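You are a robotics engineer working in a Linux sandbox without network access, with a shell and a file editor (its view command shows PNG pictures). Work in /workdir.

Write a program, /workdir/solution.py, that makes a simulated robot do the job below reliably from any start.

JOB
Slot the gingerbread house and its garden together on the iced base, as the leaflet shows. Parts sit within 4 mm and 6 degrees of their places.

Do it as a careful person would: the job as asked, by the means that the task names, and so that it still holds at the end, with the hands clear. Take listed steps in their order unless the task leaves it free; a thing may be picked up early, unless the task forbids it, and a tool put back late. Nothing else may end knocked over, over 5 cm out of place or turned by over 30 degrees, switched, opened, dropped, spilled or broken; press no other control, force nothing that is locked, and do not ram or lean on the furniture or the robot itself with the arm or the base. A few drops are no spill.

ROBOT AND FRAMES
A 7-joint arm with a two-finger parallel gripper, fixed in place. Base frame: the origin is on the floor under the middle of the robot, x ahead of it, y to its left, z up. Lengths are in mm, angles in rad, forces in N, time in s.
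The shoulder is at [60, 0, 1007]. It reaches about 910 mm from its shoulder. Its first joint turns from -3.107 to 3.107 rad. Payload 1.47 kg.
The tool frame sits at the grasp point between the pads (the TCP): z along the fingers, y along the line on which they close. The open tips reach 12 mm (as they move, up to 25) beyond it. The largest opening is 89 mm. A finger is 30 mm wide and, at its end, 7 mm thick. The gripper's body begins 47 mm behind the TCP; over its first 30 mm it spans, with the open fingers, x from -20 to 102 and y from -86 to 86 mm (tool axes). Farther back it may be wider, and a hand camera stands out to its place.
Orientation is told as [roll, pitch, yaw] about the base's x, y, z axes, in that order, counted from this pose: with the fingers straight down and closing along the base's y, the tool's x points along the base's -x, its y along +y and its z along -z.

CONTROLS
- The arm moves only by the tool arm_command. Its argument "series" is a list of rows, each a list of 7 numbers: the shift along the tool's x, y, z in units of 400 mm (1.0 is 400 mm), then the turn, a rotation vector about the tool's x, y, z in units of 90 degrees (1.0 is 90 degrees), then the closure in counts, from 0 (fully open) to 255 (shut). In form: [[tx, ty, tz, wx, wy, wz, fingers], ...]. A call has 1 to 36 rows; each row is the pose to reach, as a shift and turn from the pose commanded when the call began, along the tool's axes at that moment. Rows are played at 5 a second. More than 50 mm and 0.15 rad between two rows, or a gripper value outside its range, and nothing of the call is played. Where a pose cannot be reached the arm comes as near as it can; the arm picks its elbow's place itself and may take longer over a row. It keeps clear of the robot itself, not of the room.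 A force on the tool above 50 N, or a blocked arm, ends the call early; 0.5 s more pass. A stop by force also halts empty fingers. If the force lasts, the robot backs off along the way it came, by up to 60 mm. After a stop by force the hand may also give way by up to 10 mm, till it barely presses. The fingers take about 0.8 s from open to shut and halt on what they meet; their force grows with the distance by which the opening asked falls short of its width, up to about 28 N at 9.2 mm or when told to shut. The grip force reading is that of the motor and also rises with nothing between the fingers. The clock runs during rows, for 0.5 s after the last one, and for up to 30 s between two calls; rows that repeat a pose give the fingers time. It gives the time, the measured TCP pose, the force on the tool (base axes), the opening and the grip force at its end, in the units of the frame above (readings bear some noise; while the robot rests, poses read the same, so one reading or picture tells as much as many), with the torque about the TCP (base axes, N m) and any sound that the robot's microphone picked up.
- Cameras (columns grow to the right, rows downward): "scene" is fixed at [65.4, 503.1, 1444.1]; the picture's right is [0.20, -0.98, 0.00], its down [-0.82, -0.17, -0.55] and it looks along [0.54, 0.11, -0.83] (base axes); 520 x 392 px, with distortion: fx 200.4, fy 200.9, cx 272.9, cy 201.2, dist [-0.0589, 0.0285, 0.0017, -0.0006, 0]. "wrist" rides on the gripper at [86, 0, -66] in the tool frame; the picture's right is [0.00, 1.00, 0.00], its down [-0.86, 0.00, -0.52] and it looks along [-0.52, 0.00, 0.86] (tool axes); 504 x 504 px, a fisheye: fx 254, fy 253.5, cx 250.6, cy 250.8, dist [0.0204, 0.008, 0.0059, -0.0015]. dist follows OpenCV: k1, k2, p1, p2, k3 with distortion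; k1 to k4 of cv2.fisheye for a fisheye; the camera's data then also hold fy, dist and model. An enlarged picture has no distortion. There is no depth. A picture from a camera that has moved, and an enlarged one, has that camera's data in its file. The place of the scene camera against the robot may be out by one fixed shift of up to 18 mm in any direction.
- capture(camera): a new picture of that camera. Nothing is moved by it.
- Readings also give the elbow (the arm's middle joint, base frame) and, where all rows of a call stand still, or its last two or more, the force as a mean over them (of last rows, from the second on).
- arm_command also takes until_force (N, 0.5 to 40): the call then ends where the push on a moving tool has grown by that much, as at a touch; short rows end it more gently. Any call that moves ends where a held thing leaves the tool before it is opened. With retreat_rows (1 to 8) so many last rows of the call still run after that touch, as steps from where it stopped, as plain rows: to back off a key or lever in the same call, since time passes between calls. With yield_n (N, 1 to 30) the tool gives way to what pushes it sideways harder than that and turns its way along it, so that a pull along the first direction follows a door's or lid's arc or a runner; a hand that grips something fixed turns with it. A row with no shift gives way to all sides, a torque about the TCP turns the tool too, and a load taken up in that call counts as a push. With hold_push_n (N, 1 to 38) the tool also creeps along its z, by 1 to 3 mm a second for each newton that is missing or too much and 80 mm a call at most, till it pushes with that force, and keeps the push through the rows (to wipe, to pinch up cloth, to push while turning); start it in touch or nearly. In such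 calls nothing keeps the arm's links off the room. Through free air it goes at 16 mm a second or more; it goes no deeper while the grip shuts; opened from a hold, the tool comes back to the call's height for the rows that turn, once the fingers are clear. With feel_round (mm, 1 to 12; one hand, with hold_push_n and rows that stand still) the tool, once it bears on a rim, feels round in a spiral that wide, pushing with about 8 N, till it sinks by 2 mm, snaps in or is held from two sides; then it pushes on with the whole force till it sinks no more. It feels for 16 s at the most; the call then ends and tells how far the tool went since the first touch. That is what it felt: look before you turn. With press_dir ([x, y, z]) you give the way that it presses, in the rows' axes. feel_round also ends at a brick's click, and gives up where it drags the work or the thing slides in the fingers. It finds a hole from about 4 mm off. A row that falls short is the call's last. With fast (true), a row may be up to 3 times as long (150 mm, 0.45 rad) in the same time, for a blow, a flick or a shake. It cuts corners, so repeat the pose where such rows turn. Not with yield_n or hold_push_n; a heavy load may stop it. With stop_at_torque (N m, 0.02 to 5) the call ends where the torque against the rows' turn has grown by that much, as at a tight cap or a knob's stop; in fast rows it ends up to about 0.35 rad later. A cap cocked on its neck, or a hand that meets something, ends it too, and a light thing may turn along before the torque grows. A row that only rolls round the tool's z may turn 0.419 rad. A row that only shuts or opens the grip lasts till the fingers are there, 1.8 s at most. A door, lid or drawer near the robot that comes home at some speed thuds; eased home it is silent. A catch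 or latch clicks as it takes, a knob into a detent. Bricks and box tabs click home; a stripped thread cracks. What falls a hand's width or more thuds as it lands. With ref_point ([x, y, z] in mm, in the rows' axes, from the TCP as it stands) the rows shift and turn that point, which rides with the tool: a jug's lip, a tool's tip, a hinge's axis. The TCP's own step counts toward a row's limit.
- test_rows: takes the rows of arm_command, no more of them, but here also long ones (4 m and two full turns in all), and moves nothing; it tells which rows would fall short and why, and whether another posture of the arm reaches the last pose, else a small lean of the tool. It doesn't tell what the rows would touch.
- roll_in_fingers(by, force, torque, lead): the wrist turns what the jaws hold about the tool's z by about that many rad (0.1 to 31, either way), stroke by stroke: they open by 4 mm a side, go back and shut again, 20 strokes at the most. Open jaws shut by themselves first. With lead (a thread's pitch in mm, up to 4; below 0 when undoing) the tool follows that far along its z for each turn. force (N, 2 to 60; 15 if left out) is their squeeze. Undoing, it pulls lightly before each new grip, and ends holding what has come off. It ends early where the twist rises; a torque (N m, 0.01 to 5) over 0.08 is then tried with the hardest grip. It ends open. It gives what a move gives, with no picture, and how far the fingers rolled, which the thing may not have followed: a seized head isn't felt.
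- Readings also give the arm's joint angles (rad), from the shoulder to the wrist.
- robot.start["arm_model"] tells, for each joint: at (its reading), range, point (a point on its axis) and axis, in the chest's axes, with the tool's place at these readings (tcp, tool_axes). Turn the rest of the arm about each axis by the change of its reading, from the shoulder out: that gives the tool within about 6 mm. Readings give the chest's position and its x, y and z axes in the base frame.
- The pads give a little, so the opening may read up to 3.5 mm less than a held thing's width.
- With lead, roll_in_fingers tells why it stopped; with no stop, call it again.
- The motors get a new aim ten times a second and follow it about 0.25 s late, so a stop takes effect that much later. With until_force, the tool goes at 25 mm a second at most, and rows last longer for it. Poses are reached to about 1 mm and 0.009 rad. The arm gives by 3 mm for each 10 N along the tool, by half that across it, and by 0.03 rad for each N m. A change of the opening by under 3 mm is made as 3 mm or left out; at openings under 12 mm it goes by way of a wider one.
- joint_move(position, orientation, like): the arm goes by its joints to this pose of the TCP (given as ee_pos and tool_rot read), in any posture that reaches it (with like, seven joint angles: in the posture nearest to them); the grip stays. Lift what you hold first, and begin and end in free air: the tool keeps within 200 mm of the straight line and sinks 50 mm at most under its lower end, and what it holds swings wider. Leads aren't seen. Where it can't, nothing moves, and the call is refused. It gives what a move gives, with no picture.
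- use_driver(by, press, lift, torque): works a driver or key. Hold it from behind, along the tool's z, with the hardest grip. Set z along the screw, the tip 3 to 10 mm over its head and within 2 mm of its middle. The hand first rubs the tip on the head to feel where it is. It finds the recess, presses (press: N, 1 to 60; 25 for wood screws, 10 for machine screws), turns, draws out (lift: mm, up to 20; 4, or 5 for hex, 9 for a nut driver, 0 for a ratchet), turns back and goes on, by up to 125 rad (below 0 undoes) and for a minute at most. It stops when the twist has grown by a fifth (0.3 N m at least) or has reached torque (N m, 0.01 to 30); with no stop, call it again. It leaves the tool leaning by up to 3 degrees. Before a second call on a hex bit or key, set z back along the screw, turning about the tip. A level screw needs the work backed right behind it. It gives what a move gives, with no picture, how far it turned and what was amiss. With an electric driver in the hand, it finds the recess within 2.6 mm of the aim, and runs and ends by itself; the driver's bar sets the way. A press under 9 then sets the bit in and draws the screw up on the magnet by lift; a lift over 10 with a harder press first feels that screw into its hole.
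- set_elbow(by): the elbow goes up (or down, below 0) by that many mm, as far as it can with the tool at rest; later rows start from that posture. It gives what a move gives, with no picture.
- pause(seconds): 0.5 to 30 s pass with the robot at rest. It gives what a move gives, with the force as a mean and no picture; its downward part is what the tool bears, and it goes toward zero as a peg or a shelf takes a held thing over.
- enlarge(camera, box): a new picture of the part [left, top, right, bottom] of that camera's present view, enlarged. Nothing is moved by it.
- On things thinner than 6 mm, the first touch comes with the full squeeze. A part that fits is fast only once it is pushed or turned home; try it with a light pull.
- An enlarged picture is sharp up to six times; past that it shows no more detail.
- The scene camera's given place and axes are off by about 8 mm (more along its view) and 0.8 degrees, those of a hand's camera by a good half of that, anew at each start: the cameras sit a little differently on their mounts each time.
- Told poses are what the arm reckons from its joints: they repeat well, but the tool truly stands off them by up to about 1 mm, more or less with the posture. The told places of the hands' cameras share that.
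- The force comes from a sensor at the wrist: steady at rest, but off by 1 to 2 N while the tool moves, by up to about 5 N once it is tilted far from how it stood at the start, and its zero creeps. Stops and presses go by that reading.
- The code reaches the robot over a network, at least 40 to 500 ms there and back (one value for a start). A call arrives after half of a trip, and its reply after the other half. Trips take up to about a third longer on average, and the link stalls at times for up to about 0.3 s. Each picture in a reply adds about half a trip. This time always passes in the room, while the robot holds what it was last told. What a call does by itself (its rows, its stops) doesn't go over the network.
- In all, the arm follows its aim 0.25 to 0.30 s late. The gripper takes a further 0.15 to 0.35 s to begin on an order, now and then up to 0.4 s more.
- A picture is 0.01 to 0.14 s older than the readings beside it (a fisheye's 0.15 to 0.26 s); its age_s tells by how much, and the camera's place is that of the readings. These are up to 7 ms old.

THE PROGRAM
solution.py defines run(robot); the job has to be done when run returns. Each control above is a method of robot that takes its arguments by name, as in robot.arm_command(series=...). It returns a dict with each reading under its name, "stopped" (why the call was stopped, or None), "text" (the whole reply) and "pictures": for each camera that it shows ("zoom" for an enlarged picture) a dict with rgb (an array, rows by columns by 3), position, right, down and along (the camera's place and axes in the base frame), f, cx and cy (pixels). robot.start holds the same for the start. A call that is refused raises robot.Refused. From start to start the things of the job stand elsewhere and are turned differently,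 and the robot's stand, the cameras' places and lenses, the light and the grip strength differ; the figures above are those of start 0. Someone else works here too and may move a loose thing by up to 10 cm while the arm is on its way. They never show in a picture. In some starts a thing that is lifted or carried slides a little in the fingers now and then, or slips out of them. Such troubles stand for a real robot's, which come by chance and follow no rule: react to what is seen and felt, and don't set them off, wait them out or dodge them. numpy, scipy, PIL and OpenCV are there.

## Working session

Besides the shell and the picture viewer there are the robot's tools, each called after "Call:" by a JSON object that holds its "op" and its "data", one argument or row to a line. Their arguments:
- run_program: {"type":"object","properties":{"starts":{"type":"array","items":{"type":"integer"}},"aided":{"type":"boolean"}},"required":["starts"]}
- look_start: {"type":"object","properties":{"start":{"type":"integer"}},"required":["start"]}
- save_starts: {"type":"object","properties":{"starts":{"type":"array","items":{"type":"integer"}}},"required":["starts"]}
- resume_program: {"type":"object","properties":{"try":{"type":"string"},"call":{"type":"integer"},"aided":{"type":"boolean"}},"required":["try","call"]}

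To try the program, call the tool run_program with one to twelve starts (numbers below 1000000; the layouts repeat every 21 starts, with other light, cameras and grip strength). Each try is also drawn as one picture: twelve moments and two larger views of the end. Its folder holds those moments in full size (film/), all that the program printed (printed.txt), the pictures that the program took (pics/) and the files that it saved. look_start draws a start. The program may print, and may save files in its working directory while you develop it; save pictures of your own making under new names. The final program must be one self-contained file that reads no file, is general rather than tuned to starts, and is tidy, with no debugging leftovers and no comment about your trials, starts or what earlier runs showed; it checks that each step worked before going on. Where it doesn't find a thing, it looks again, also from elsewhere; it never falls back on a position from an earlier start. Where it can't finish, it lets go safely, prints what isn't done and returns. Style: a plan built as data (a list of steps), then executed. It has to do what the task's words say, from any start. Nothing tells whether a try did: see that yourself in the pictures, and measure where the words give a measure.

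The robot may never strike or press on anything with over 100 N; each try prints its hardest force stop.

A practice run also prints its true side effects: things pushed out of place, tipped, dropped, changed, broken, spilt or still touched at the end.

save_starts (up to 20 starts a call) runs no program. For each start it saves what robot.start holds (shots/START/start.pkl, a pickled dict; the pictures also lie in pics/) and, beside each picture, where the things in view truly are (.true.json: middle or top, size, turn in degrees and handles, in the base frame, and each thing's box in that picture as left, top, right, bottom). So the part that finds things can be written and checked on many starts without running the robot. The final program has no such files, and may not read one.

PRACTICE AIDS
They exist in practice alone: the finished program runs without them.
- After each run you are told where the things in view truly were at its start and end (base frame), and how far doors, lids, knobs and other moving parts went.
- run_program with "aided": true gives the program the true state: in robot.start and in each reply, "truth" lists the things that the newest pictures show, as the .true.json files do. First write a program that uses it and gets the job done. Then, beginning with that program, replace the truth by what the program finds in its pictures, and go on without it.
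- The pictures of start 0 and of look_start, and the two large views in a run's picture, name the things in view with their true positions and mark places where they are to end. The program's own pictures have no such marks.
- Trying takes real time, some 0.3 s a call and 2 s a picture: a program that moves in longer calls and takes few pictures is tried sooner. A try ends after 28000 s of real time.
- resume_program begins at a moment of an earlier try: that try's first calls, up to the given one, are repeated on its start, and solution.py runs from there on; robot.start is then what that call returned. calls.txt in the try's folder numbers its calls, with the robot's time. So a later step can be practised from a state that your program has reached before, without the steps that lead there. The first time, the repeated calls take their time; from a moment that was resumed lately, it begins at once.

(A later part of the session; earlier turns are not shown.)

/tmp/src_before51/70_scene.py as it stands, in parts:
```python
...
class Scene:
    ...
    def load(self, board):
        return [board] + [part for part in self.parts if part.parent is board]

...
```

```bash
cd /workdir; ls runs | sed 's/_start.*//' | sort -u | tr '\n' ' '; echo; for f in runs/051*/dev.log; do awk '/MOVE/{m=$0} /examined/{ if (m ~ /cane/) print FILENAME, $0}' $f; done | cut -c1-170
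```

```text
002 003 004 005 006 007 008 009 010 011 012 013 014 015 016 017 018 019 020 021 022 023 024 025 026 027 028 029 030 031 032 033 034 035 036 037 038 039 040 041 042 043 044 045 046 047 048 049 050 051 
runs/051_start151/dev.log 1272.0   examined True [-0.6 -0.1  0.8  0.2  5.6 -1.6] 
runs/051_start151/dev.log 1325.6   examined True [-0.2  0.5  0.5  2.1  5.1 -0.5] 
runs/051_start152/dev.log 1333.6   examined True [ 0.1 -0.3  0.6 -2.4  5.  -0.5] 
runs/051_start152/dev.log 1383.7   examined True [-0.6 -0.2  0.5  0.6  5.5  0.3] 
runs/051_start153/dev.log  947.6   examined True [ 0.9  0.4  0.4  0.1  1.1 -0.6] 
runs/051_start153/dev.log 1041.9   examined True [-0.3  0.2  0.5  0.7  5.3  0.2] 
runs/051_start154/dev.log 1066.3   examined True [-0.4  0.9  0.5 -0.7  5.5 -0.2] 
runs/051_start154/dev.log 1124.5   examined True [-0.4 -0.7  0.3  0.4  5.6 -0.4] 
runs/051_start155/dev.log 1136.3   examined True [-0.7 -0.   0.6 -1.9  5.8  0.8] 
runs/051_start155/dev.log 1192.8   examined True [-0.6 -0.1  0.7  1.9  5.6  0.6] 
runs/051_start156/dev.log  868.2   examined True [ 0.3  0.5  0.6 -0.1  4.7 -1.5] 
runs/051_start156/dev.log  912.2   examined True [ 0.3 -0.4  0.5 -1.1  5.   1.1] 
runs/051_start157/dev.log 1137.4   examined True [-0.7 -0.4  0.5 -0.3  5.8 -0.6] 
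runs/051_start157/dev.log 1185.1   examined True [-0.8  0.1  0.8  1.3  5.7 -0. ] 
runs/051_start158/dev.log 1258.7   examined True [-0.   0.2  0.1  0.5  4.5  0.5] 
runs/051_start158/dev.log 1320.5   examined True [ 0.3 -0.6  0.6  0.1  4.6  0.2] 
runs/051_start161/dev.log 1063.9   examined True [ 0.8 -0.7  0.5  0.9  4.4 -0.7] 
runs/051_start161/dev.log 1118.9   examined True [-0.5 -0.3  0.5  1.9  5.6  0.6] 
runs/051_start164/dev.log  826.4   examined True [-0.7  0.3  0.3  0.4  5.6 -1.3] 
runs/051_start164/dev.log  874.4   examined True [-0.5 -0.2  0.4  1.3  5.5 -0.7] 
```

```bash
cd /workdir; sed -n 50,92p src/20_shapes.py; for f in x14 x20 x21; do echo "--- $f"; head -c 1800 dev/$f.py; done; python3 - <<'E'
import pickle
x=pickle.load(open('/workdir/dev/true_canes.pkl','rb')); print(type(x), len(x)); print(str(x)[:900])
E
```

```text
def chocolate_door():
    def arch(radius, foot):
        return np.r_[[(radius, foot)], circle(radius, 0, 34, 9, 0, np.pi), [(-radius, foot)]]

    outline, icing = np.r_[[(13.8, 0)], arch(15, 1.2), [(-13.8, 0)]], np.r_[arch(11.8, 11), arch(10.2, 11)[::-1]]
    return Shape(prism(CHOCOLATE, outline, -THICK / 2, THICK / 2, frame=UPRIGHT),
                 *(prism(WHITE, icing, y, y + 0.5, frame=UPRIGHT) for y in (-3.1, 2.6)), gloss=0.3, clarity=0.8)


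def candy_cane():
    shaft = [(3.7, z) for z in np.linspace(0, 52, 14)]
    solids = [lathe(PLAIN, shaft[::13], sides=16)]
    solids += [lathe(RED, shaft[k:k + 2], sides=16, spacing=1.1) for k in range(1, 13, 2)]
    crook = np.r_[circle(9, 9, 52, 8, np.pi, 0), [(18, 48)]]
    for colour, start, end in zip([RED, WHITE] * 4, crook, crook[1:]):
        frame = shift(start[0], 0, start[1]) @ turn(Y, np.arctan2(*(end - start)))
        solids.append(lathe(colour, [(4, 0), (4, np.linalg.norm(end - start))], frame, 16, 1.1))
    return Shape(*solids, clarity=0.55)


def sugar_snowman():
    return Shape(
        lathe(WHITE, [(11.5, 0), (11.5, 10), (14, 12.5), (15, 16.5), (14.2, 21.5), (12, 26), (9.5, 29)]),
        lathe(RED, [(10.2, 29), (10.8, 30.5), (10.2, 32)]),
        lathe(WHITE, [(9, 32), (10.6, 35), (11, 38), (10.4, 41.5), (8.5, 45)]),
        lathe(CHOCOLATE, [(11.7, 45), (11.7, 47)]),
        lathe(CHOCOLATE, [(7, 47), (7, 57)]),
        lathe(ORANGE, [(1.3, 10), (1.3, 15)], shift(z=38) @ UPRIGHT, 12, 0.7), gloss=0.7)


TREE = [(15, 0), (15, 12), (27, 12), (16.7, 31), (22.7, 31), (12.3, 49), (17.4, 49)]
WALL = plate(BROWN, [(56, 0), (56, 62), (45, 62), (43.6, 59), (43.6, 31), (36.4, 31), (36.4, 59), (35, 62)])
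GABLE = plate(BROWN, [(40, 0), (41.4, 3), (41.4, 32), (48.6, 32), (48.6, 3), (50, 0), (60, 0), (60, 58), (40.2, 74.6),
                      (45.3, 80.6), (46, 83.9), (38.3, 90.3), (35, 89.2), (30.2, 83), (0, 108.3)])
FENCE = plate(BROWN, [(33.8, 0), (35, 1.2), (35, 29.6), (28, 36.4), (21, 29.5), (14, 36.4), (7, 29.5), (0, 36.4)])
DARK_TREE = plate(DARK_GREEN, TREE + [(6.7, 66), (5, 66), (3.6, 63), (3.6, 33)])
LIGHT_TREE = plate(LIGHT_GREEN, [(3.6, 34.6), (3.6, 3), (5, 0)] + TREE + [(0, 76)])
ROOF = Shape(prism(BROWN, rectangle(90, 124), 0, THICK, [rectangle(16, 8.4, 0, y) for y in (-40, 40)]),
             lathe(RED, [(9, 6), (9, 16), (7.5, 20.5), (4.5, 23), (0.5, 24)]))
CHIMNEY = Shape(prism(BROWN, mirrored([(0, 11.5), (14.8, 0), (14.8, 38)]), -13, 13, frame=UPRIGHT),
                prism(WHITE, rectangle(31.4, 27.2, corner=1.5), 38, 40))
DOOR = chocolate_door()
CANE = candy_cane()
--- x14

_look0 = Eyes.look
def _look1(self, name, points=None):
    A = self.arm.pose; v = _look0(self, name, points)
    if name == 'wrist': LOG('  PIC-READ', dg(between(A, self.arm.pose)), self.arm.joints)
    return v
Eyes.look = _look1
def _exp(self):
    self.prepare(); arm = self.arm; sc = self.scene
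    P = {p.name: p for p in sc.parts}
    c = P['left candy cane']; tray = sc.boards['tray']
    sc.measure_board(tray)
    for _ in self.mover.vantages(carry(c.pose, (30, 0, 35)), [170] * 3, c):
        v = sc.eyes.look('wrist', around(tray, 0)); sc.fit([v], [tray], {tray: UNDER_HAND}, 4)
        for q in (c, P['right candy cane']): sc.eyes.look('wrist', around(q, 3)); LOG('CANE', _truth(q))
    for name in ('left roof panel', 'right roof panel', 'chimney'):
        q = P[name]
        for _ in self.mover.vantages(carry(q.pose, q.shape.centre), [200] * 2, q): sc.eyes.look('wrist', around(sc.base, 0)); LOG(name, _truth(q))
    f = P['left fence']
    tr = choose_transfer(self.kinematics, f, [f.pose], 0, sc.bodies)
    self.mover.travel(f.pose @ tr.grip @ shift(z=-45)); sc.measure(f, 8); arm.follow([f.pose @ tr.grip], step=4, until_force=5)
    for count in (238, 241, 243, 243, 245, 245, 246, 246, 247, 247, 248, 248, 249, 249, 250):
        arm.closure = count; arm.send([arm.aim]); a = arm.opening, DEV['reply']['grip_force']
        arm.fingers(16); LOG('GRIP', count, a, arm.opening)
    self.let_go(6)
    for count in (230, 240, 244, 246, 248, 249, 250, 251, 252):
        arm.closure = count; arm.send([arm.aim]); a = arm.opening, DEV['reply']['grip_force']
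        arm.fingers(16); LOG('FREE', count, a, arm.opening)
Builder.build = _exp
--- x20

def _tr(self, p):
    self.scene.eyes.look('wrist', around(p, 20))
    c = carry(self.base.pose @ p.step.place, p.shape.centre)
    ts = [x for x in DEV['truth'] if 'cane' in x['name'] and np.linalg.norm(np.array(x['centre']) - c) < 20]
    if not ts: return None, 'unseen'
    x = ts[0]; G = self.base.pose @ p.step.place
    return x['tilt'], '%s y%.0f t%s' % ((carry(inverse(G), x['centre']) - p.shape.centre).round(1), (x['yaw'] - bearing(G[:, 0]) / DEG + 90) % 180 - 90, x['tilt'])
def _bench(self):
    self.prepare(); arm = self.arm; CANES.kick = 0; CANES.pinches = CANES.pinches
    def tilted(ins, level, off, deg, z):
        return ins.place.goal(off, level) @ shift(z=z) @ turn(Y, deg * DEG) @ shift(z=-z) @ inverse(ins.part.pose) @ arm.pose
    def A(ins, o, L): pass
    def B(ins, o, L): arm.send([ins.over(L, o + (1.5, 0))] * 4)
    def C(ins, o, L): arm.send([ins.over(L, o + (3, 0))] * 4)
    def D(ins, o, L):
        arm.send([ins.over(L + 2.5, o)] * 2 + [ins.over(L + 2.5, o + (1.5, 0))] * 3)
        arm.follow([ins.over(L - 2, o + (1.5, 0))], step=0.9, until_force=3)
    def E(ins, o, L): arm.send([ins.over(L - 1.5, o + (1.5, 0))] * 4)
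    def F(ins, o, L): arm.send([tilted(ins, L, o + (1.2, 0), -3, 0)] * 4)
    def G(ins, o, L): arm.send([ins.over(L + 2, o)] * 2 + [tilted(ins, L + 2, o + (1.2, 0), -5, 0)] * 3 + [tilted(ins, L - 1, o + (1.2, 0), -5, 0)] * 3)
    def H(ins, o, L): arm.send([ins.over(L - 1.5, o)] * 3 + [ins.over(L - 1.5, o + (2.5, 0))] * 3)
    V = [A, B, C, D, E, F, G, H]
    k0 = int(abs(self.base.position[0]) * 7) % 8
    for n, p in enumerate(self.scene.parts[13:15]):
        self.pick(p)
        for j in range(4):
            v = V[(k0 + 4 * n + j) % 8]
            ins = Insertion(self.scene, p); ins.run()
            e = ins.error(); T0 = in--- x21

def _tr(self, p):
    self.scene.eyes.look('wrist', around(p, 20))
    c = carry(self.base.pose @ p.step.place, p.shape.centre)
    ts = [x for x in DEV['truth'] if 'cane' in x['name'] and np.linalg.norm(np.array(x['centre']) - c) < 20]
    if not ts: return None, 'unseen'
    x = ts[0]; G = self.base.pose @ p.step.place
    return x['tilt'], '%s y%.0f t%s' % ((carry(inverse(G), x['centre']) - p.shape.centre).round(1), (x['yaw'] - bearing(G[:, 0]) / DEG + 90) % 180 - 90, x['tilt'])
def _bench(self):
    self.prepare(); arm = self.arm; CANES.kick = 0
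    rng = np.random.default_rng(int(abs(self.base.position[0]) * 7))
    p = self.scene.parts[13]
    self.pick(p); ins = Insertion(self.scene, p); ins.run()
    T0 = arm.pose; G0 = ins.place.goal(ins.error()[:2])
    def about(deg, x, z): return G0 @ shift(x, 0, z) @ turn(Y, deg * DEG) @ shift(-x, 0, -z) @ inverse(G0)
    TL = about(6.3, 0, 4.5) @ T0; way = -G0[:3, 0]
    arm.fingers(gap_for(8)); p.put(ins.place.goal(), self.base)
    for j in range(30):
        arm.settle(TL, Z); rest = arm.wrench[0].copy(); arm.fingers(0); arm.send([arm.aim] * 2); P0 = arm.pose
        alpha, push, down = rng.uniform(5.6, 8.2), rng.choice([0, 0.5, 1, 2, 3]), rng.choice([-0.5, 0, 0.8])
        TU = shift(*(push * G0[:3, 0] - down * Z)) @ about(-alpha, 4.5, 9) @ P0
        arm.follow([TU], step=2.5, swing=0.025); arm.send([arm.aim] * 2)
        M = inverse(G0) @ arm.pose @ inverse(P0) @ G0
        d = between(shift(4.5, 0, 9), M @ shift(4.5, 0, 9)); f = (arm.wrench[0] - rest) @ G0[:3, :3]
        arm.fingers(gap_for(8)); arm.send([arm.aim] * 3)
        t, s = _tr(self, p)
        if t is not None and t < 5:
            arm.follow([shift(z=3) @ arm.aim, arm.aim]); arm.robot.pause(seconds=10); s += ' || ' + _tr(self, p)[1]
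        LOG('BENCH<class 'dict'> 2
{1: array([[-2.06992305e-01, -4.54770522e-01,  8.66220502e-01,
         5.11771803e+02],
       [-9.59126474e-01,  2.68948993e-01, -8.79934449e-02,
         3.61975448e+02],
       [-1.92952307e-01, -8.49028981e-01, -4.91852819e-01,
         7.75111412e+02],
       [ 0.00000000e+00,  0.00000000e+00,  0.00000000e+00,
         1.00000000e+00]]), 4: array([[-2.59115896e-01,  9.65813870e-01, -7.90701142e-03,
         4.04175719e+02],
       [-9.65638655e-01, -2.59221246e-01, -1.86100310e-02,
        -8.99346030e+01],
       [-2.00234914e-02,  2.81316104e-03,  9.99795552e-01,
         7.49485477e+02],
       [ 0.00000000e+00,  0.00000000e+00,  0.00000000e+00,
         1.00000000e+00]])}
```

```bash
cd /workdir; for f in runs/0[234]*/dev.log; do awk '/MOVE/{m=$0} /examined True.*TRUE/{ if (m ~ /cane/) print $NF}' $f; done | sort -n | uniq -c; grep -rh -m3 '"candy cane"' -A22 shots/*/pics/*wrist*.true.json 2>/dev/null | head -40
```

```text
     50 0
      5 1
      7 2
      1 4
    120 6
      3 7
      2 8
      9 9
      2 10
      1 46
      3 70
      1 82
     33 90
      1 120
{"time_s": 0.0, "things": [{"name": "iced house base", "centre": [436.0, 403.0, 750.0], "size": [280.0, 230.0, 21.0], "yaw": -50.0, "tilt": 0, "foot_top_z": [740.0, 761.0], "box": [346, 46, 512, 261]}, {"name": "gingerbread side wall", "centre": [181.0, 676.0, 780.0], "size": [112.0, 6.0, 62.0], "yaw": -47.0, "tilt": 0, "foot_top_z": [749.0, 811.0]}, {"name": "gingerbread gable", "centre": [225.0, 717.0, 803.0], "size": [120.0, 6.0, 108.0], "yaw": -47.0, "tilt": 0, "foot_top_z": [749.0, 857.0]}, {"name": "dark tree half", "centre": [114.0, 660.0, 782.0], "size": [54.0, 6.0, 66.0], "yaw": -47.0, "tilt": 0, "foot_top_z": [749.0, 815.0]}, {"name": "light tree half",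 "centre": [205.0, 562.0, 787.0], "size": [54.0, 6.0, 76.0], "yaw": -47.0, "tilt": 0, "foot_top_z": [749.0, 825.0], "box": [520, 80, 524, 86]}, {"name": "gingerbread fence", "centre": [93.0, 595.0, 767.0], "size": [70.0, 6.0, 36.0], "yaw": -47.0, "tilt": 0, "foot_top_z": [749.0, 785.0]}, {"name": "gingerbread roof panel", "centre": [646.0, 259.0, 772.0], "size": [90.0, 124.0, 24.0], "yaw": -46.0, "tilt": 0, "foot_top_z": [760.0, 784.0], "box": [328, 245, 396, 307]}, {"name": "candy cane", "centre": [550.0, 196.0, 782.0], "size": [28.0, 8.0, 66.0], "yaw": -46.0, "tilt": 2, "foot_top_z": [748.0, 816.0], "box": [343, 228, 358, 253]}, {"name": "gingerbread side wall", "centre": [271.0, 580.0, 780.0], "size": [112.0, 6.0, 62.0], "yaw": -47.0, "tilt": 0, "foot_top_z": [749.0, 811.0], "box": [504, 94, 540, 139]}, {"name": "gingerbread gable", "centre": [314.0, 621.0, 803.0], "size": [120.0, 6.0, 108.0], "yaw": -47.0, "tilt": 0, "foot_top_z": [749.0, 857.0], "box": [510, 119, 545, 164]}, {"name": "dark tree half", "centre": [159.0, 612.0, 782.0], "size": [54.0, 6.0, 66.0], "yaw": -47.0, "tilt": 0, "foot_top_z": [749.0, 815.0]}, {"name": "light tree half", "centre": [250.0, 514.0, 787.0], "size": [54.0, 6.0, 76.0], "yaw": -47.0, "tilt": 0, "foot_top_z": [749.0, 825.0], "box": [494, 72, 533, 115]}, {"name": "gingerbread fence", "centre": [183.0, 498.0, 767.0], "size": [70.0, 6.0, 36.0], "yaw": -47.0, "tilt": 0, "foot_top_z": [749.0, 785.0], "box": [491, 42, 520, 75]}, {"name": "gingerbread roof panel", "centre": [736.0, 167.0, 772.0], "size": [90.0, 124.0, 24.0], "yaw": -46.0, "tilt": 0, "foot_top_z": [760.0, 784.0], "box": [275, 286, 338, 341]}, {"name": "candy cane", "centre": [592.0, 153.0, 782.0], "size": [28.0, 8.0, 66.0], "yaw": -46.0, "tilt": 2, "foot_top_z": [748.0, 816.0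], "box": [313, 250, 328, 275]}, {"name": "chocolate door", "centre": [97.0, 509.0, 773.0], "size": [30.0, 6.0, 49.0], "yaw": -47.0, "tilt": 0, "foot_top_z": [749.0, 798.0]}]}
--
{"time_s": 0.0, "things": [{"name": "iced house base", "centre": [456.0, 467.0, 750.0], "size": [280.0, 230.0, 21.0], "yaw": -39.0, "tilt": 0, "foot_top_z": [740.0, 761.0], "box": [238, 58, 457, 296]}, {"name": "gingerbread side wall", "centre": [180.0, 752.0, 780.0], "size": [112.0, 6.0, 62.0], "yaw": -38.0, "tilt": 0, "foot_top_z": [749.0, 811.0], "box": [499, 57, 526, 91]}, {"name": "gingerbread gable", "centre": [216.0, 800.0, 803.0], "size": [120.0, 6.0, 108.0], "yaw": -38.0, "tilt": 0, "foot_top_z": [749.0, 857.0], "box": [512, 89, 535, 119]}, {"name": "dark tree half", "centre": [116.0, 725.0, 782.0], "size": [54.0, 6.0, 66.0], "yaw": -38.0, "tilt": 0, "foot_top_z": [749.0, 815.0]}, {"name": "light tree half", "centre": [222.0, 644.0, 787.0], "size": [54.0, 6.0, 76.0], "yaw": -38.0, "tilt": 0, "foot_top_z": [749.0, 825.0], "box": [454, 32, 528, 104]}, {"name": "gingerbread fence", "centre": [106.0, 657.0, 767.0], "size": [70.0, 6.0, 36.0], "yaw": -38.0, "tilt": 0, "foot_top_z": [749.0, 785.0], "box": [475, 3, 490, 16]}, {"name": "gingerbread roof panel", "centre": [639.0, 290.0, 772.0], "size": [90.0, 124.0, 24.0], "yaw": -43.0, "tilt": 0, "foot_top_z": [760.0, 784.0], "box": [195, 264, 284, 331]}, {"name": "candy cane", "centre": [546.0, 221.0, 782.0], "size": [28.0, 8.0, 66.0], "yaw": -43.0, "tilt": 2, "foot_top_z": [748.0, 816.0], "box": [180, 248, 200, 278]}, {"name": "gingerbread side wall", "centre": [284.0, 672.0, 780.0], "size": [112.0, 6.0, 62.0], "yaw": -38.0, "tilt": 0, "foot_top_z": [749.0, 811.0], "box": [443, 50, 544, 159]}, {"name": "gingerbread gable", "centre": [321.0, 719.0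, 803.0], "size": [120.0, 6.0, 108.0], "yaw": -38.0, "tilt": 0, "foot_top_z": [749.0, 857.0], "box": [462, 85, 548, 183]}, {"name": "dark tree half", "centre": [168.0, 685.0, 782.0], "size": [54.0, 6.0, 66.0], "yaw": -38.0, "tilt": 0, "foot_top_z": [749.0, 815.0], "box": [478, 22, 516, 64]}, {"name": "light tree half", "centre": [274.0, 603.0, 787.0], "size": [54.0, 6.0, 76.0], "yaw": -38.0, "tilt": 0, "foot_top_z": [749.0, 825.0], "box": [437, 66, 500, 122]}, {"name": "gingerbread fence", "centre": [211.0, 577.0, 767.0], "size": [70.0, 6.0, 36.0], "yaw": -38.0, "tilt": 0, "foot_top_z": [749.0, 785.0], "box": [412, 5, 491, 82]}, {"name": "gingerbread roof panel", "centre": [733.0, 203.0, 772.0], "size": [90.0, 124.0, 24.0], "yaw": -43.0, "tilt": 0, "foot_top_z": [760.0, 784.0], "box": [159, 307, 236, 359]}, {"name": "candy cane", "centre": [590.0, 181.0, 782.0], "size": [28.0, 8.0, 66.0], "yaw": -43.0, "tilt": 2, "foot_top_z": [748.0, 816.0], "box": [160, 271, 179, 302]}, {"name": "chocolate door", "centre": [125.0, 573.0, 773.0], "size": [30.0, 6.0, 49.0], "yaw": -38.0, "tilt": 0, "foot_top_z": [749.0, 798.0], "box": [436, -14, 456, 1]}]}
--
{"time_s": 0.0, "things": [{"name": "iced house base", "centre": [448.0, 327.0, 750.0], "size": [280.0, 230.0, 21.0], "yaw": -45.0, "tilt": 0, "foot_top_z": [740.0, 761.0], "box": [253, 118, 434, 307]}, {"name": "gingerbread side wall", "centre": [199.0, 680.0, 780.0], "size": [112.0, 6.0, 62.0], "yaw": -22.0, "tilt": 0, "foot_top_z": [749.0, 811.0], "box": [491, 84, 545, 163]}, {"name": "gingerbread gable", "centre": [222.0, 736.0, 803.0], "size": [120.0, 6.0, 108.0], "yaw": -22.0, "tilt": 0, "foot_top_z": [749.0, 857.0], "box": [512, 123, 547, 176]}, {"name": "dark tree half", "centre": [146.0, 637.0, 782.0], "size": [54.0, 6.0, 66.0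], "yaw": -22.0, "tilt": 0, "foot_top_z": [749.0, 815.0], "box": [495, 70, 535, 119]}, {"name": "light tree half", "centre": [270.0, 587.0, 787.0], "size": [54.0, 6.0, 76.0], "yaw": -22.0, "tilt": 0, "foot_top_z": [749.0, 825.0], "box": [474, 134, 514, 173]}, {"name": "gingerbread fence", "centre": [155.0, 568.0, 767.0], "size": [70.0, 6.0, 36.0], "yaw": -22.0, "tilt": 0, "foot_top_z": [749.0, 785.0], "box": [466, 56, 521, 121]}, {"name": "gingerbread roof panel", "centre": [652.0, 189.0, 772.0], "size": [90.0, 124.0, 24.0], "yaw": -43.0, "tilt": 0, "foot_top_z": [760.0, 784.0], "box": [236, 293, 308, 342]}, {"name": "candy cane", "centre": [559.0, 121.0, 782.0], "size": [28.0, 8.0, 66.0], "yaw": -43.0, "tilt": 2, "foot_top_z": [748.0, 816.0], "box": [232, 281, 244, 307]}, {"name": "gingerbread side wall", "centre": [322.0, 631.0, 780.0], "size": [112.0, 6.0, 62.0], "yaw": -22.0, "tilt": 0, "foot_top_z": [749.0, 811.0], "box": [471, 147, 531, 218]}, {"name": "gingerbread gable", "centre": [344.0, 687.0, 803.0], "size": [120.0, 6.0, 108.0], "yaw": -22.0, "tilt": 0, "foot_top_z": [749.0, 857.0], "box": [484, 160, 545, 230]}, {"name": "dark tree half", "centre": [207.0, 612.0, 782.0], "size": [54.0, 6.0, 66.0], "yaw": -22.0, "tilt": 0, "foot_top_z": [749.0, 815.0], "box": [486, 102, 531, 148]}, {"name": "light tree half", "centre": [331.0, 563.0, 787.0], "size": [54.0, 6.0, 76.0], "yaw": -22.0, "tilt": 0, "foot_top_z": [749.0, 825.0], "box": [461, 164, 496, 199]}, {"name": "gingerbread fence", "centre": [278.0, 519.0, 767.0], "size": [70.0, 6.0, 36.0], "yaw": -22.0, "tilt": 0, "foot_top_z": [749.0, 785.0], "box": [446, 125, 486, 174]}, {"name": "gingerbread roof panel", "centre": [746.0, 102.0, 772.0], "size": [90.0, 124.0, 24.0], "yaw": -43.0, "tilt": 0, "foot_top_z": [760.0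, 784.0], "box": [200, 325, 267, 365]}, {"name": "candy cane", "centre": [603.0, 80.0, 782.0], "size": [28.0, 8.0, 66.0], "yaw": -43.0, "tilt": 2, "foot_top_z": [748.0, 816.0], "box": [211, 298, 224, 324]}, {"name": "chocolate door", "centre": [196.0, 493.0, 773.0], "size": [30.0, 6.0, 49.0], "yaw": -22.0, "tilt": 0, "foot_top_z": [749.0, 798.0], "box": [449, 85, 482, 118]}]}
--
{"time_s": 0.0, "things": [{"name": "iced house base", "centre": [410.0, 432.0, 750.0], "size": [280.0, 230.0, 21.0], "yaw": 137.0, "tilt": 0, "foot_top_z": [740.0, 761.0], "box": [223, 150, 422, 342]}, {"name": "gingerbread side wall", "centre": [157.0, 773.0, 780.0], "size": [112.0, 6.0, 62.0], "yaw": -48.0, "tilt": 0, "foot_top_z": [749.0, 811.0], "box": [495, 110, 547, 176]}, {"name": "gingerbread gable", "centre": [202.0, 814.0, 803.0], "size": [120.0, 6.0, 108.0], "yaw": -48.0, "tilt": 0, "foot_top_z": [749.0, 857.0], "box": [503, 141, 550, 204]}, {"name": "dark tree half", "centre": [90.0, 758.0, 782.0], "size": [54.0, 6.0, 66.0], "yaw": -48.0, "tilt": 0, "foot_top_z": [749.0, 815.0], "box": [514, 93, 535, 120]}, {"name": "light tree half", "centre": [180.0, 659.0, 787.0], "size": [54.0, 6.0, 76.0], "yaw": -48.0, "tilt": 0, "foot_top_z": [749.0, 825.0], "box": [468, 125, 518, 166]}, {"name": "gingerbread fence", "centre": [68.0, 693.0, 767.0], "size": [70.0, 6.0, 36.0], "yaw": -48.0, "tilt": 0, "foot_top_z": [749.0, 785.0], "box": [480, 49, 532, 109]}, {"name": "gingerbread roof panel", "centre": [605.0, 274.0, 772.0], "size": [90.0, 124.0, 24.0], "yaw": -45.0, "tilt": 0, "foot_top_z": [760.0, 784.0], "box": [200, 327, 276, 372]}, {"name": "candy cane", "centre": [510.0, 209.0, 782.0], "size": [28.0, 8.0, 66.0], "yaw": -45.0, "tilt": 2, "foot_top_z": [748.0, 816.0], "box": [189, 315, 206,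 344]}, {"name": "gingerbread side wall", "centre": [246.0, 675.0, 780.0], "size": [112.0, 6.0, 62.0], "yaw": -48.0, "tilt": 0, "foot_top_z": [749.0, 811.0], "box": [451, 152, 528, 224]}, {"name": "gingerbread gable", "centre": [290.0, 716.0, 803.0], "size": [120.0, 6.0, 108.0], "yaw": -48.0, "tilt": 0, "foot_top_z": [749.0, 857.0], "box": [459, 182, 535, 248]}, {"name": "dark tree half", "centre": [134.0, 709.0, 782.0], "size": [54.0, 6.0, 66.0], "yaw": -48.0, "tilt": 0, "foot_top_z": [749.0, 815.0], "box": [490, 100, 542, 149]}, {"name": "light tree half", "centre": [224.0, 610.0, 787.0], "size": [54.0, 6.0, 76.0], "yaw": -48.0, "tilt": 0, "foot_top_z": [749.0, 825.0], "box": [441, 150, 489, 186]}, {"name": "gingerbread fence", "centre": [157.0, 595.0, 767.0], "size": [70.0, 6.0, 36.0], "yaw": -48.0, "tilt": 0, "foot_top_z": [749.0, 785.0], "box": [432, 92, 491, 148]}, {"name": "gingerbread roof panel", "centre": [696.0, 184.0, 772.0], "size": [90.0, 124.0, 24.0], "yaw": -45.0, "tilt": 0, "foot_top_z": [760.0, 784.0], "box": [166, 353, 235, 392]}, {"name": "candy cane", "centre": [552.0, 167.0, 782.0], "size": [28.0, 8.0, 66.0], "yaw": -45.0, "tilt": 2, "foot_top_z": [748.0, 816.0], "box": [170, 329, 188, 358]}, {"name": "chocolate door", "centre": [72.0, 607.0, 773.0], "size": [30.0, 6.0, 49.0], "yaw": -48.0, "tilt": 0, "foot_top_z": [749.0, 798.0], "box": [453, 41, 503, 88]}]}
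--
{"time_s": 0.0, "things": [{"name": "iced house base", "centre": [429.0, 365.0, 750.0], "size": [280.0, 230.0, 21.0], "yaw": -51.0, "tilt": 0, "foot_top_z": [740.0, 761.0], "box": [161, 304, 284, 389]}, {"name": "gingerbread side wall", "centre": [227.0, 728.0, 780.0], "size": [112.0, 6.0, 62.0], "yaw": -42.0, "tilt": 0, "foot_top_z": [749.0, 811.0], "box": [366, 283, 405, 322]}, {"name": "gingerbread gable", "centre": [267.0, 773.0, 803.0], "size": [120.0, 6.0, 108.0], "yaw": -42.0, "tilt": 0, "foot_top_z": [749.0, 857.0], "box": [375, 295, 417, 348]}, {"name": "dark tree half", "centre": [162.0, 706.0, 782.0], "size": [54.0, 6.0, 66.0], "yaw": -42.0, "tilt": 0, "foot_top_z": [749.0, 815.0], "box": [362, 268, 388, 299]}, {"name": "light tree half", "centre": [261.0, 617.0, 787.0], "size": [54.0, 6.0, 76.0], "yaw": -42.0, "tilt": 0, "foot_top_z": [749.0, 825.0], "box": [312, 307, 334, 339]}, {"name": "gingerbread fence", "centre": [147.0, 639.0, 767.0], "size": [70.0, 6.0, 36.0], "yaw": -42.0, "tilt": 0, "foot_top_z": [749.0, 785.0], "box": [329, 259, 362, 290]}, {"name": "gingerbread roof panel", "centre": [668.0, 253.0, 772.0], "size": [90.0, 124.0, 24.0], "yaw": -43.0, "tilt": 0, "foot_top_z": [760.0, 784.0], "box": [163, 385, 211, 409]}, {"name": "candy cane", "centre": [575.0, 185.0, 782.0], "size": [28.0, 8.0, 66.0], "yaw": -43.0, "tilt": 2, "foot_top_z": [748.0, 816.0], "box": [154, 379, 166, 399]}, {"name": "gingerbread side wall", "centre": [325.0, 640.0, 780.0], "size": [112.0, 6.0, 62.0], "yaw": -42.0, "tilt": 0, "foot_top_z": [749.0, 811.0], "box": [308, 319, 347, 361]}, {"name": "gingerbread gable", "centre": [365.0, 684.0, 803.0], "size": [120.0, 6.0, 108.0], "yaw": -42.0, "tilt": 0, "foot_top_z": [749.0, 857.0], "box": [321, 346, 350, 377]}, {"name": "dark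 tree half", "centre": [211.0, 662.0, 782.0], "size": [54.0, 6.0, 66.0], "yaw": -42.0, "tilt": 0, "foot_top_z": [749.0, 815.0], "box": [336, 288, 360, 316]}, {"name": "light tree half", "centre": [310.0, 573.0, 787.0], "size": [54.0, 6.0, 76.0], "yaw": -42.0, "tilt": 0, "foot_top_z": [749.0, 825.0], "box": [290, 323, 310, 354]}, {"name": "gingerbread fence", "centre": [245.0, 551.0, 767.0], "size": [70.0, 6.0, 36.0], "yaw": -42.0, "tilt": 0, "foot_top_z": [749.0, 785.0], "box": [281, 300, 309, 326]}, {"name": "gingerbread roof panel", "centre": [762.0, 166.0, 772.0], "size": [90.0, 124.0, 24.0], "yaw": -43.0, "tilt": 0, "foot_top_z": [760.0, 784.0], "box": [152, 396, 191, 417]}, {"name": "candy cane", "centre": [619.0, 144.0, 782.0], "size": [28.0, 8.0, 66.0], "yaw": -43.0, "tilt": 2, "foot_top_z": [748.0, 816.0]}, {"name": "chocolate door", "centre": [159.0, 554.0, 773.0], "size": [30.0, 6.0, 49.0], "yaw": -42.0, "tilt": 0, "foot_top_z": [749.0, 798.0], "box": [293, 272, 310, 293]}]}
--
{"time_s": 0.0, "things": [{"name": "iced house base", "centre": [526.0, 57.0, 750.0], "size": [280.0, 230.0, 21.0], "yaw": -92.0, "tilt": 0, "foot_top_z": [740.0, 761.0], "box": [77, 256, 233, 357]}, {"name": "gingerbread side wall", "centre": [665.0, 431.0, 780.0], "size": [112.0, 6.0, 62.0], "yaw": -92.0, "tilt": 0, "foot_top_z": [749.0, 811.0], "box": [315, 358, 348, 383]}, {"name": "gingerbread gable", "centre": [725.0, 430.0, 803.0], "size": [120.0, 6.0, 108.0], "yaw": -92.0, "tilt": 0, "foot_top_z": [749.0, 857.0], "box": [307, 370, 362, 408]}, {"name": "dark tree half", "centre": [606.0, 467.0, 782.0], "size": [54.0, 6.0, 66.0], "yaw": -92.0, "tilt": 0, "foot_top_z": [749.0, 815.0]}, {"name": "light tree half", "centre": [603.0, 333.0, 787.0], "size": [54.0, 6.0, 76.0], "yaw": -92.0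, "tilt": 0, "foot_top_z": [749.0, 825.0], "box": [287, 343, 315, 374]}, {"name": "gingerbread fence", "centre": [545.0, 434.0, 767.0], "size": [70.0, 6.0, 36.0], "yaw": -92.0, "tilt": 0, "foot_top_z": [749.0, 785.0]}, {"name": "gingerbread roof panel", "centre": [588.0, -176.0, 772.0], "size": [90.0, 124.0, 24.0], "yaw": -90.0, "tilt": 0, "foot_top_z": [760.0, 784.0], "box": [45, 306, 97, 350]}, {"name": "candy cane", "centre": [475.0, -154.0, 782.0], "size": [28.0, 8.0, 66.0], "yaw": -90.0, "tilt": 2, "foot_top_z": [748.0, 816.0], "box": [39, 287, 64, 311]}, {"name": "gingerbread side wall", "centre": [662.0, 299.0, 780.0], "size": [112.0, 6.0, 62.0], "yaw": -92.0, "tilt": 0, "foot_top_z": [749.0, 811.0], "box": [256, 360, 313, 384]}, {"name": "gingerbread gable", "centre": [722.0, 298.0, 803.0], "size": [120.0, 6.0, 108.0], "yaw": -92.0, "tilt": 0, "foot_top_z": [749.0, 857.0], "box": [253, 374, 309, 410]}, {"name": "dark tree half", "centre": [605.0, 401.0, 782.0], "size": [54.0, 6.0, 66.0], "yaw": -92.0, "tilt": 0, "foot_top_z": [749.0, 815.0], "box": [319, 342, 344, 369]}, {"name": "light tree half", "centre": [601.0, 267.0, 787.0], "size": [54.0, 6.0, 76.0], "yaw": -92.0, "tilt": 0, "foot_top_z": [749.0, 825.0], "box": [254, 344, 282, 374]}, {"name": "gingerbread fence", "centre": [542.0, 303.0, 767.0], "size": [70.0, 6.0, 36.0], "yaw": -92.0, "tilt": 0, "foot_top_z": [749.0, 785.0], "box": [270, 323, 310, 338]}, {"name": "gingerbread roof panel", "centre": [588.0, -304.0, 772.0], "size": [90.0, 124.0, 24.0], "yaw": -90.0, "tilt": 0, "foot_top_z": [760.0, 784.0], "box": [11, 301, 58, 343]}, {"name": "candy cane", "centre": [475.0, -214.0, 782.0], "size": [28.0, 8.0, 66.0], "yaw": -90.0, "tilt": 2, "foot_top_z": [748.0, 816.0], "box": [20, 285, 44, 308]}, {"name":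 "chocolate door", "centre": [489.0, 370.0, 773.0], "size": [30.0, 6.0, 49.0], "yaw": -92.0, "tilt": 0, "foot_top_z": [749.0, 798.0], "box": [321, 301, 340, 320]}]}
< truncated lines 26-27 >
...ize": [54.0, 6.0, 66.0], "yaw": -101.0, "tilt": 0, "foot_top_z": [749.0, 815.0], "box": [323, 322, 346, 345]}, {"name": "light tree half", "centre": [517.0, 406.0, 787.0], "size": [54.0, 6.0, 76.0], "yaw": -100.0, "tilt": 0, "foot_top_z": [749.0, 825.0], "box": [270, 318, 293, 343]}, {"name": "gingerbread fence", "centre": [476.0, 515.0, 767.0], "size": [70.0, 6.0, 36.0], "yaw": -100.0, "tilt": 0, "foot_top_z": [749.0, 785.0], "box": [316, 302, 348, 317]}, {"name": "gingerbread roof panel", "centre": [520.0, -117.0, 772.0], "size": [90.0, 124.0, 24.0], "yaw": -89.0, "tilt": 0, "foot_top_z": [760.0, 784.0], "box": [56, 292, 101, 331]}, {"name": "candy cane", "centre": [406.0, -98.0, 782.0], "size": [28.0, 8.0, 66.0], "yaw": -89.0, "tilt": 2, "foot_top_z": [748.0, 816.0], "box": [53, 275, 73, 294]}, {"name": "gingerbread side wall", "centre": [570.0, 364.0, 780.0], "size": [112.0, 6.0, 62.0], "yaw": -100.0, "tilt": 0, "foot_top_z": [749.0, 811.0], "box": [238, 332, 287, 356]}, {"name": "gingerbread gable", "centre": [629.0, 353.0, 803.0], "size": [120.0, 6.0, 108.0], "yaw": -100.0, "tilt": 0, "foot_top_z": [749.0, 857.0], "box": [233, 347, 282, 383]}, {"name": "dark tree half", "centre": [530.0, 473.0, 782.0], "size": [54.0, 6.0, 66.0], "yaw": -100.0, "tilt": 0, "foot_top_z": [749.0, 815.0], "box": [297, 320, 320, 343]}, {"name": "light tree half", "centre": [505.0, 341.0, 787.0], "size": [54.0, 6.0, 76.0], "yaw": -100.0, "tilt": 0, "foot_top_z": [749.0, 825.0], "box": [241, 315, 264, 339]}, {"name": "gingerbread fence", "centre": [452.0, 385.0, 767.0], "size": [70.0, 6.0, 36.0], "yaw":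 -100.0, "tilt": 0, "foot_top_z": [749.0, 785.0], "box": [257, 295, 291, 310]}, {"name": "gingerbread roof panel", "centre": [523.0, -245.0, 772.0], "size": [90.0, 124.0, 24.0], "yaw": -89.0, "tilt": 0, "foot_top_z": [760.0, 784.0], "box": [26, 290, 67, 327]}, {"name": "candy cane", "centre": [408.0, -158.0, 782.0], "size": [28.0, 8.0, 66.0], "yaw": -89.0, "tilt": 2, "foot_top_z": [748.0, 816.0], "box": [36, 275, 56, 292]}, {"name": "chocolate door", "centre": [410.0, 460.0, 773.0], "size": [30.0, 6.0, 49.0], "yaw": -100.0, "tilt": 0, "foot_top_z": [749.0, 798.0], "box": [304, 281, 322, 297]}]}
--
{"time_s": 0.0, "things": [{"name": "iced house base", "centre": [473.0, 120.0, 750.0], "size": [280.0, 230.0, 21.0], "yaw": 180.0, "tilt": 0, "foot_top_z": [740.0, 761.0], "box": [43, 231, 179, 350]}, {"name": "gingerbread side wall", "centre": [635.0, 463.0, 780.0], "size": [112.0, 6.0, 62.0], "yaw": -93.0, "tilt": 0, "foot_top_z": [749.0, 811.0], "box": [256, 356, 313, 381]}, {"name": "gingerbread gable", "centre": [695.0, 460.0, 803.0], "size": [120.0, 6.0, 108.0], "yaw": -93.0, "tilt": 0, "foot_top_z": [749.0, 857.0], "box": [253, 370, 307, 410]}, {"name": "dark tree half", "centre": [577.0, 500.0, 782.0], "size": [54.0, 6.0, 66.0], "yaw": -93.0, "tilt": 0, "foot_top_z": [749.0, 815.0], "box": [289, 341, 316, 366]}, {"name": "light tree half", "centre": [570.0, 366.0, 787.0], "size": [54.0, 6.0, 76.0], "yaw": -93.0, "tilt": 0, "foot_top_z": [749.0, 825.0], "box": [224, 340, 251, 369]}, {"name": "gingerbread fence", "centre": [515.0, 469.0, 767.0], "size": [70.0, 6.0, 36.0], "yaw": -93.0, "tilt": 0, "foot_top_z": [749.0, 785.0], "box": [272, 321, 311, 336]}, {"name": "gingerbread roof panel", "centre": [519.0, -117.0, 772.0], "size": [90.0, 124.0, 24.0], "yaw": -94.0, "tilt":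 0, "foot_top_z": [760.0, 784.0], "box": [13, 286, 59, 331]}, {"name": "candy cane", "centre": [408.0, -87.0, 782.0], "size": [28.0, 8.0, 66.0], "yaw": -94.0, "tilt": 2, "foot_top_z": [748.0, 816.0], "box": [6, 269, 29, 290]}, {"name": "gingerbread side wall", "centre": [628.0, 331.0, 780.0], "size": [112.0, 6.0, 62.0], "yaw": -93.0, "tilt": 0, "foot_top_z": [749.0, 811.0], "box": [192, 355, 248, 379]}, {"name": "gingerbread gable", "centre": [688.0, 328.0, 803.0], "size": [120.0, 6.0, 108.0], "yaw": -93.0, "tilt": 0, "foot_top_z": [749.0, 857.0], "box": [193, 368, 248, 410]}, {"name": "dark tree half", "centre": [574.0, 434.0, 782.0], "size": [54.0, 6.0, 66.0], "yaw": -93.0, "tilt": 0, "foot_top_z": [749.0, 815.0], "box": [258, 341, 284, 366]}, {"name": "light tree half", "centre": [566.0, 300.0, 787.0], "size": [54.0, 6.0, 76.0], "yaw": -93.0, "tilt": 0, "foot_top_z": [749.0, 825.0], "box": [191, 338, 219, 368]}, {"name": "gingerbread fence", "centre": [508.0, 338.0, 767.0], "size": [70.0, 6.0, 36.0], "yaw": -93.0, "tilt": 0, "foot_top_z": [749.0, 785.0], "box": [201, 319, 240, 333]}, {"name": "gingerbread roof panel", "centre": [510.0, -245.0, 772.0], "size": [90.0, 124.0, 24.0], "yaw": -94.0, "tilt": 0, "foot_top_z": [760.0, 784.0], "box": [-16, 280, 25, 322]}, {"name": "candy cane", "centre": [404.0, -147.0, 782.0], "size": [28.0, 8.0, 66.0], "yaw": -94.0, "tilt": 2, "foot_top_z": [748.0, 816.0], "box": [-10, 267, 12, 286]}, {"name": "chocolate door", "centre": [457.0, 407.0, 773.0], "size": [30.0, 6.0, 49.0], "yaw": -93.0, "tilt": 0, "foot_top_z": [749.0, 798.0], "box": [249, 299, 268, 318]}]}
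--
{"time_s": 0.0, "things": [{"name": "iced house base", "centre": [448.0, 396.0, 750.0], "size": [280.0, 230.0, 21.0], "yaw": -40.0, "tilt": 0, "foot_top_z": [740.0, 761.0], "box": [195, 47, 431, 284]}, {"name": "gingerbread side wall", "centre": [159.0, 724.0, 780.0], "size": [112.0, 6.0, 62.0], "yaw": -21.0, "tilt": 0, "foot_top_z": [749.0, 811.0], "box": [491, 38, 520, 76]}, {"name": "gingerbread gable", "centre": [180.0, 780.0, 803.0], "size": [120.0, 6.0, 108.0], "yaw": -21.0, "tilt": 0, "foot_top_z": [749.0, 857.0], "box": [518, 81, 527, 93]}, {"name": "dark tree half", "centre": [106.0, 680.0, 782.0], "size": [54.0, 6.0, 66.0], "yaw": -21.0, "tilt": 0, "foot_top_z": [749.0, 815.0]}, {"name": "light tree half", "centre": [232.0, 633.0, 787.0], "size": [54.0, 6.0, 76.0], "yaw": -21.0, "tilt": 0, "foot_top_z": [749.0, 825.0], "box": [450, 31, 523, 103]}, {"name": "gingerbread fence", "centre": [117.0, 612.0, 767.0], "size": [70.0, 6.0, 36.0], "yaw": -21.0, "tilt": 0, "foot_top_z": [749.0, 785.0], "box": [451, -8, 482, 18]}, {"name": "gingerbread roof panel", "centre": [694.0, 230.0, 772.0], "size": [90.0, 124.0, 24.0], "yaw": -48.0, "tilt": 0, "foot_top_z": [760.0, 784.0], "box": [172, 282, 254, 344]}, {"name": "candy cane", "centre": [595.0, 170.0, 782.0], "size": [28.0, 8.0, 66.0], "yaw": -48.0, "tilt": 2, "foot_top_z": [748.0, 816.0], "box": [159, 266, 179, 295]}, {"name": "gingerbread side wall", "centre": [283.0, 677.0, 780.0], "size": [112.0, 6.0, 62.0], "yaw": -21.0, "tilt": 0, "foot_top_z": [749.0, 811.0], "box": [446, 39, 543, 157]}, {"name": "gingerbread gable", "centre": [304.0, 734.0, 803.0], "size": [120.0, 6.0, 108.0], "yaw": -21.0, "tilt": 0, "foot_top_z": [749.0, 857.0], "box": [469, 67, 546, 170]}, {"name": "dark tree half", "centre": [168.0, 656.0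, 782.0], "size": [54.0, 6.0, 66.0], "yaw": -21.0, "tilt": 0, "foot_top_z": [749.0, 815.0], "box": [461, 2, 514, 61]}, {"name": "light tree half", "centre": [293.0, 609.0, 787.0], "size": [54.0, 6.0, 76.0], "yaw": -21.0, "tilt": 0, "foot_top_z": [749.0, 825.0], "box": [442, 74, 501, 130]}, {"name": "gingerbread fence", "centre": [240.0, 565.0, 767.0], "size": [70.0, 6.0, 36.0], "yaw": -21.0, "tilt": 0, "foot_top_z": [749.0, 785.0], "box": [411, 18, 481, 94]}, {"name": "gingerbread roof panel", "centre": [780.0, 134.0, 772.0], "size": [90.0, 124.0, 24.0], "yaw": -48.0, "tilt": 0, "foot_top_z": [760.0, 784.0], "box": [152, 316, 209, 366]}, {"name": "candy cane", "centre": [635.0, 126.0, 782.0], "size": [28.0, 8.0, 66.0], "yaw": -48.0, "tilt": 2, "foot_top_z": [748.0, 816.0], "box": [145, 285, 159, 309]}, {"name": "chocolate door", "centre": [159.0, 537.0, 773.0], "size": [30.0, 6.0, 49.0], "yaw": -21.0, "tilt": 0, "foot_top_z": [749.0, 798.0], "box": [406, -26, 464, 24]}]}
--
{"time_s": 0.0, "things": [{"name": "iced house base", "centre": [530.0, 199.0, 750.0], "size": [280.0, 230.0, 21.0], "yaw": -53.0, "tilt": 0, "foot_top_z": [740.0, 761.0], "box": [95, 272, 231, 373]}, {"name": "gingerbread side wall", "centre": [385.0, 606.0, 780.0], "size": [112.0, 6.0, 62.0], "yaw": -57.0, "tilt": 0, "foot_top_z": [749.0, 811.0], "box": [311, 277, 369, 320]}, {"name": "gingerbread gable", "centre": [435.0, 639.0, 803.0], "size": [120.0, 6.0, 108.0], "yaw": -57.0, "tilt": 0, "foot_top_z": [749.0, 857.0], "box": [320, 294, 371, 343]}, {"name": "dark tree half", "centre": [316.0, 602.0, 782.0], "size": [54.0, 6.0, 66.0], "yaw": -57.0, "tilt": 0, "foot_top_z": [749.0, 815.0], "box": [327, 256, 356, 284]}, {"name": "light tree half", "centre": [389.0, 489.0, 787.0], "size": [54.0, 6.0,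 76.0], "yaw": -57.0, "tilt": 0, "foot_top_z": [749.0, 825.0], "box": [269, 287, 293, 316]}, {"name": "gingerbread fence", "centre": [284.0, 540.0, 767.0], "size": [70.0, 6.0, 36.0], "yaw": -57.0, "tilt": 0, "foot_top_z": [749.0, 785.0], "box": [294, 238, 331, 265]}, {"name": "gingerbread roof panel", "centre": [752.0, 79.0, 772.0], "size": [90.0, 124.0, 24.0], "yaw": -45.0, "tilt": 0, "foot_top_z": [760.0, 784.0], "box": [151, 376, 165, 389]}, {"name": "candy cane", "centre": [657.0, 15.0, 782.0], "size": [28.0, 8.0, 66.0], "yaw": -45.0, "tilt": 2, "foot_top_z": [748.0, 816.0]}, {"name": "gingerbread side wall", "centre": [457.0, 495.0, 780.0], "size": [112.0, 6.0, 62.0], "yaw": -57.0, "tilt": 0, "foot_top_z": [749.0, 811.0], "box": [259, 304, 309, 344]}, {"name": "gingerbread gable", "centre": [507.0, 528.0, 803.0], "size": [120.0, 6.0, 108.0], "yaw": -57.0, "tilt": 0, "foot_top_z": [749.0, 857.0], "box": [271, 319, 321, 367]}, {"name": "dark tree half", "centre": [352.0, 546.0, 782.0], "size": [54.0, 6.0, 66.0], "yaw": -57.0, "tilt": 0, "foot_top_z": [749.0, 815.0], "box": [297, 272, 323, 300]}, {"name": "light tree half", "centre": [425.0, 434.0, 787.0], "size": [54.0, 6.0, 76.0], "yaw": -57.0, "tilt": 0, "foot_top_z": [749.0, 825.0], "box": [242, 300, 264, 330]}, {"name": "gingerbread fence", "centre": [356.0, 430.0, 767.0], "size": [70.0, 6.0, 36.0], "yaw": -57.0, "tilt": 0, "foot_top_z": [749.0, 785.0], "box": [234, 271, 267, 296]}, {"name": "gingerbread roof panel", "centre": [843.0, -11.0, 772.0], "size": [90.0, 124.0, 24.0], "yaw": -45.0, "tilt": 0, "foot_top_z": [760.0, 784.0]}, {"name": "candy cane", "centre": [699.0, -28.0, 782.0], "size": [28.0, 8.0, 66.0], "yaw": -45.0, "tilt": 2, "foot_top_z": [748.0, 816.0]}, {"name": "chocolate door", "centre": [274.0,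 455.0, 773.0], "size": [30.0, 6.0, 49.0], "yaw": -57.0, "tilt": 0, "foot_top_z": [749.0, 798.0], "box": [257, 238, 273, 258]}]}
--
{"time_s": 0.0, "things": [{"name": "iced house base", "centre": [378.0, 401.0, 750.0], "size": [280.0, 230.0, 21.0], "yaw": -145.0, "tilt": 0, "foot_top_z": [740.0, 761.0], "box": [327, 19, 488, 234]}, {"name": "gingerbread side wall", "centre": [191.0, 764.0, 780.0], "size": [112.0, 6.0, 62.0], "yaw": -65.0, "tilt": 0, "foot_top_z": [749.0, 811.0]}, {"name": "gingerbread gable", "centre": [246.0, 789.0, 803.0], "size": [120.0, 6.0, 108.0], "yaw": -65.0, "tilt": 0, "foot_top_z": [749.0, 857.0]}, {"name": "dark tree half", "centre": [122.0, 770.0, 782.0], "size": [54.0, 6.0, 66.0], "yaw": -65.0, "tilt": 0, "foot_top_z": [749.0, 815.0]}, {"name": "light tree half", "centre": [178.0, 648.0, 787.0], "size": [54.0, 6.0, 76.0], "yaw": -65.0, "tilt": 0, "foot_top_z": [749.0, 825.0]}, {"name": "gingerbread fence", "centre": [82.0, 714.0, 767.0], "size": [70.0, 6.0, 36.0], "yaw": -65.0, "tilt": 0, "foot_top_z": [749.0, 785.0]}, {"name": "gingerbread roof panel", "centre": [606.0, 294.0, 772.0], "size": [90.0, 124.0, 24.0], "yaw": -45.0, "tilt": 0, "foot_top_z": [760.0, 784.0], "box": [325, 218, 391, 287]}, {"name": "candy cane", "centre": [510.0, 230.0, 782.0], "size": [28.0, 8.0, 66.0], "yaw": -45.0, "tilt": 2, "foot_top_z": [748.0, 816.0], "box": [337, 202, 351, 225]}, {"name": "gingerbread side wall", "centre": [246.0, 644.0, 780.0], "size": [112.0, 6.0, 62.0], "yaw": -65.0, "tilt": 0, "foot_top_z": [749.0, 811.0], "box": [498, 86, 536, 126]}, {"name": "gingerbread gable", "centre": [301.0, 669.0, 803.0], "size": [120.0, 6.0, 108.0], "yaw": -65.0, "tilt": 0, "foot_top_z": [749.0, 857.0], "box": [499, 109, 543, 154]}, {"name": "dark tree half", "centre":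 [150.0, 710.0, 782.0], "size": [54.0, 6.0, 66.0], "yaw": -65.0, "tilt": 0, "foot_top_z": [749.0, 815.0]}, {"name": "light tree half", "centre": [206.0, 588.0, 787.0], "size": [54.0, 6.0, 76.0], "yaw": -65.0, "tilt": 0, "foot_top_z": [749.0, 825.0], "box": [495, 63, 528, 97]}, {"name": "gingerbread fence", "centre": [137.0, 594.0, 767.0], "size": [70.0, 6.0, 36.0], "yaw": -65.0, "tilt": 0, "foot_top_z": [749.0, 785.0], "box": [500, 43, 512, 56]}, {"name": "gingerbread roof panel", "centre": [696.0, 203.0, 772.0], "size": [90.0, 124.0, 24.0], "yaw": -45.0, "tilt": 0, "foot_top_z": [760.0, 784.0], "box": [274, 262, 344, 318]}, {"name": "candy cane", "centre": [553.0, 187.0, 782.0], "size": [28.0, 8.0, 66.0], "yaw": -45.0, "tilt": 2, "foot_top_z": [748.0, 816.0], "box": [309, 224, 322, 247]}, {"name": "chocolate door", "centre": [60.0, 631.0, 773.0], "size": [30.0, 6.0, 49.0], "yaw": -65.0, "tilt": 0, "foot_top_z": [749.0, 798.0]}]}
```

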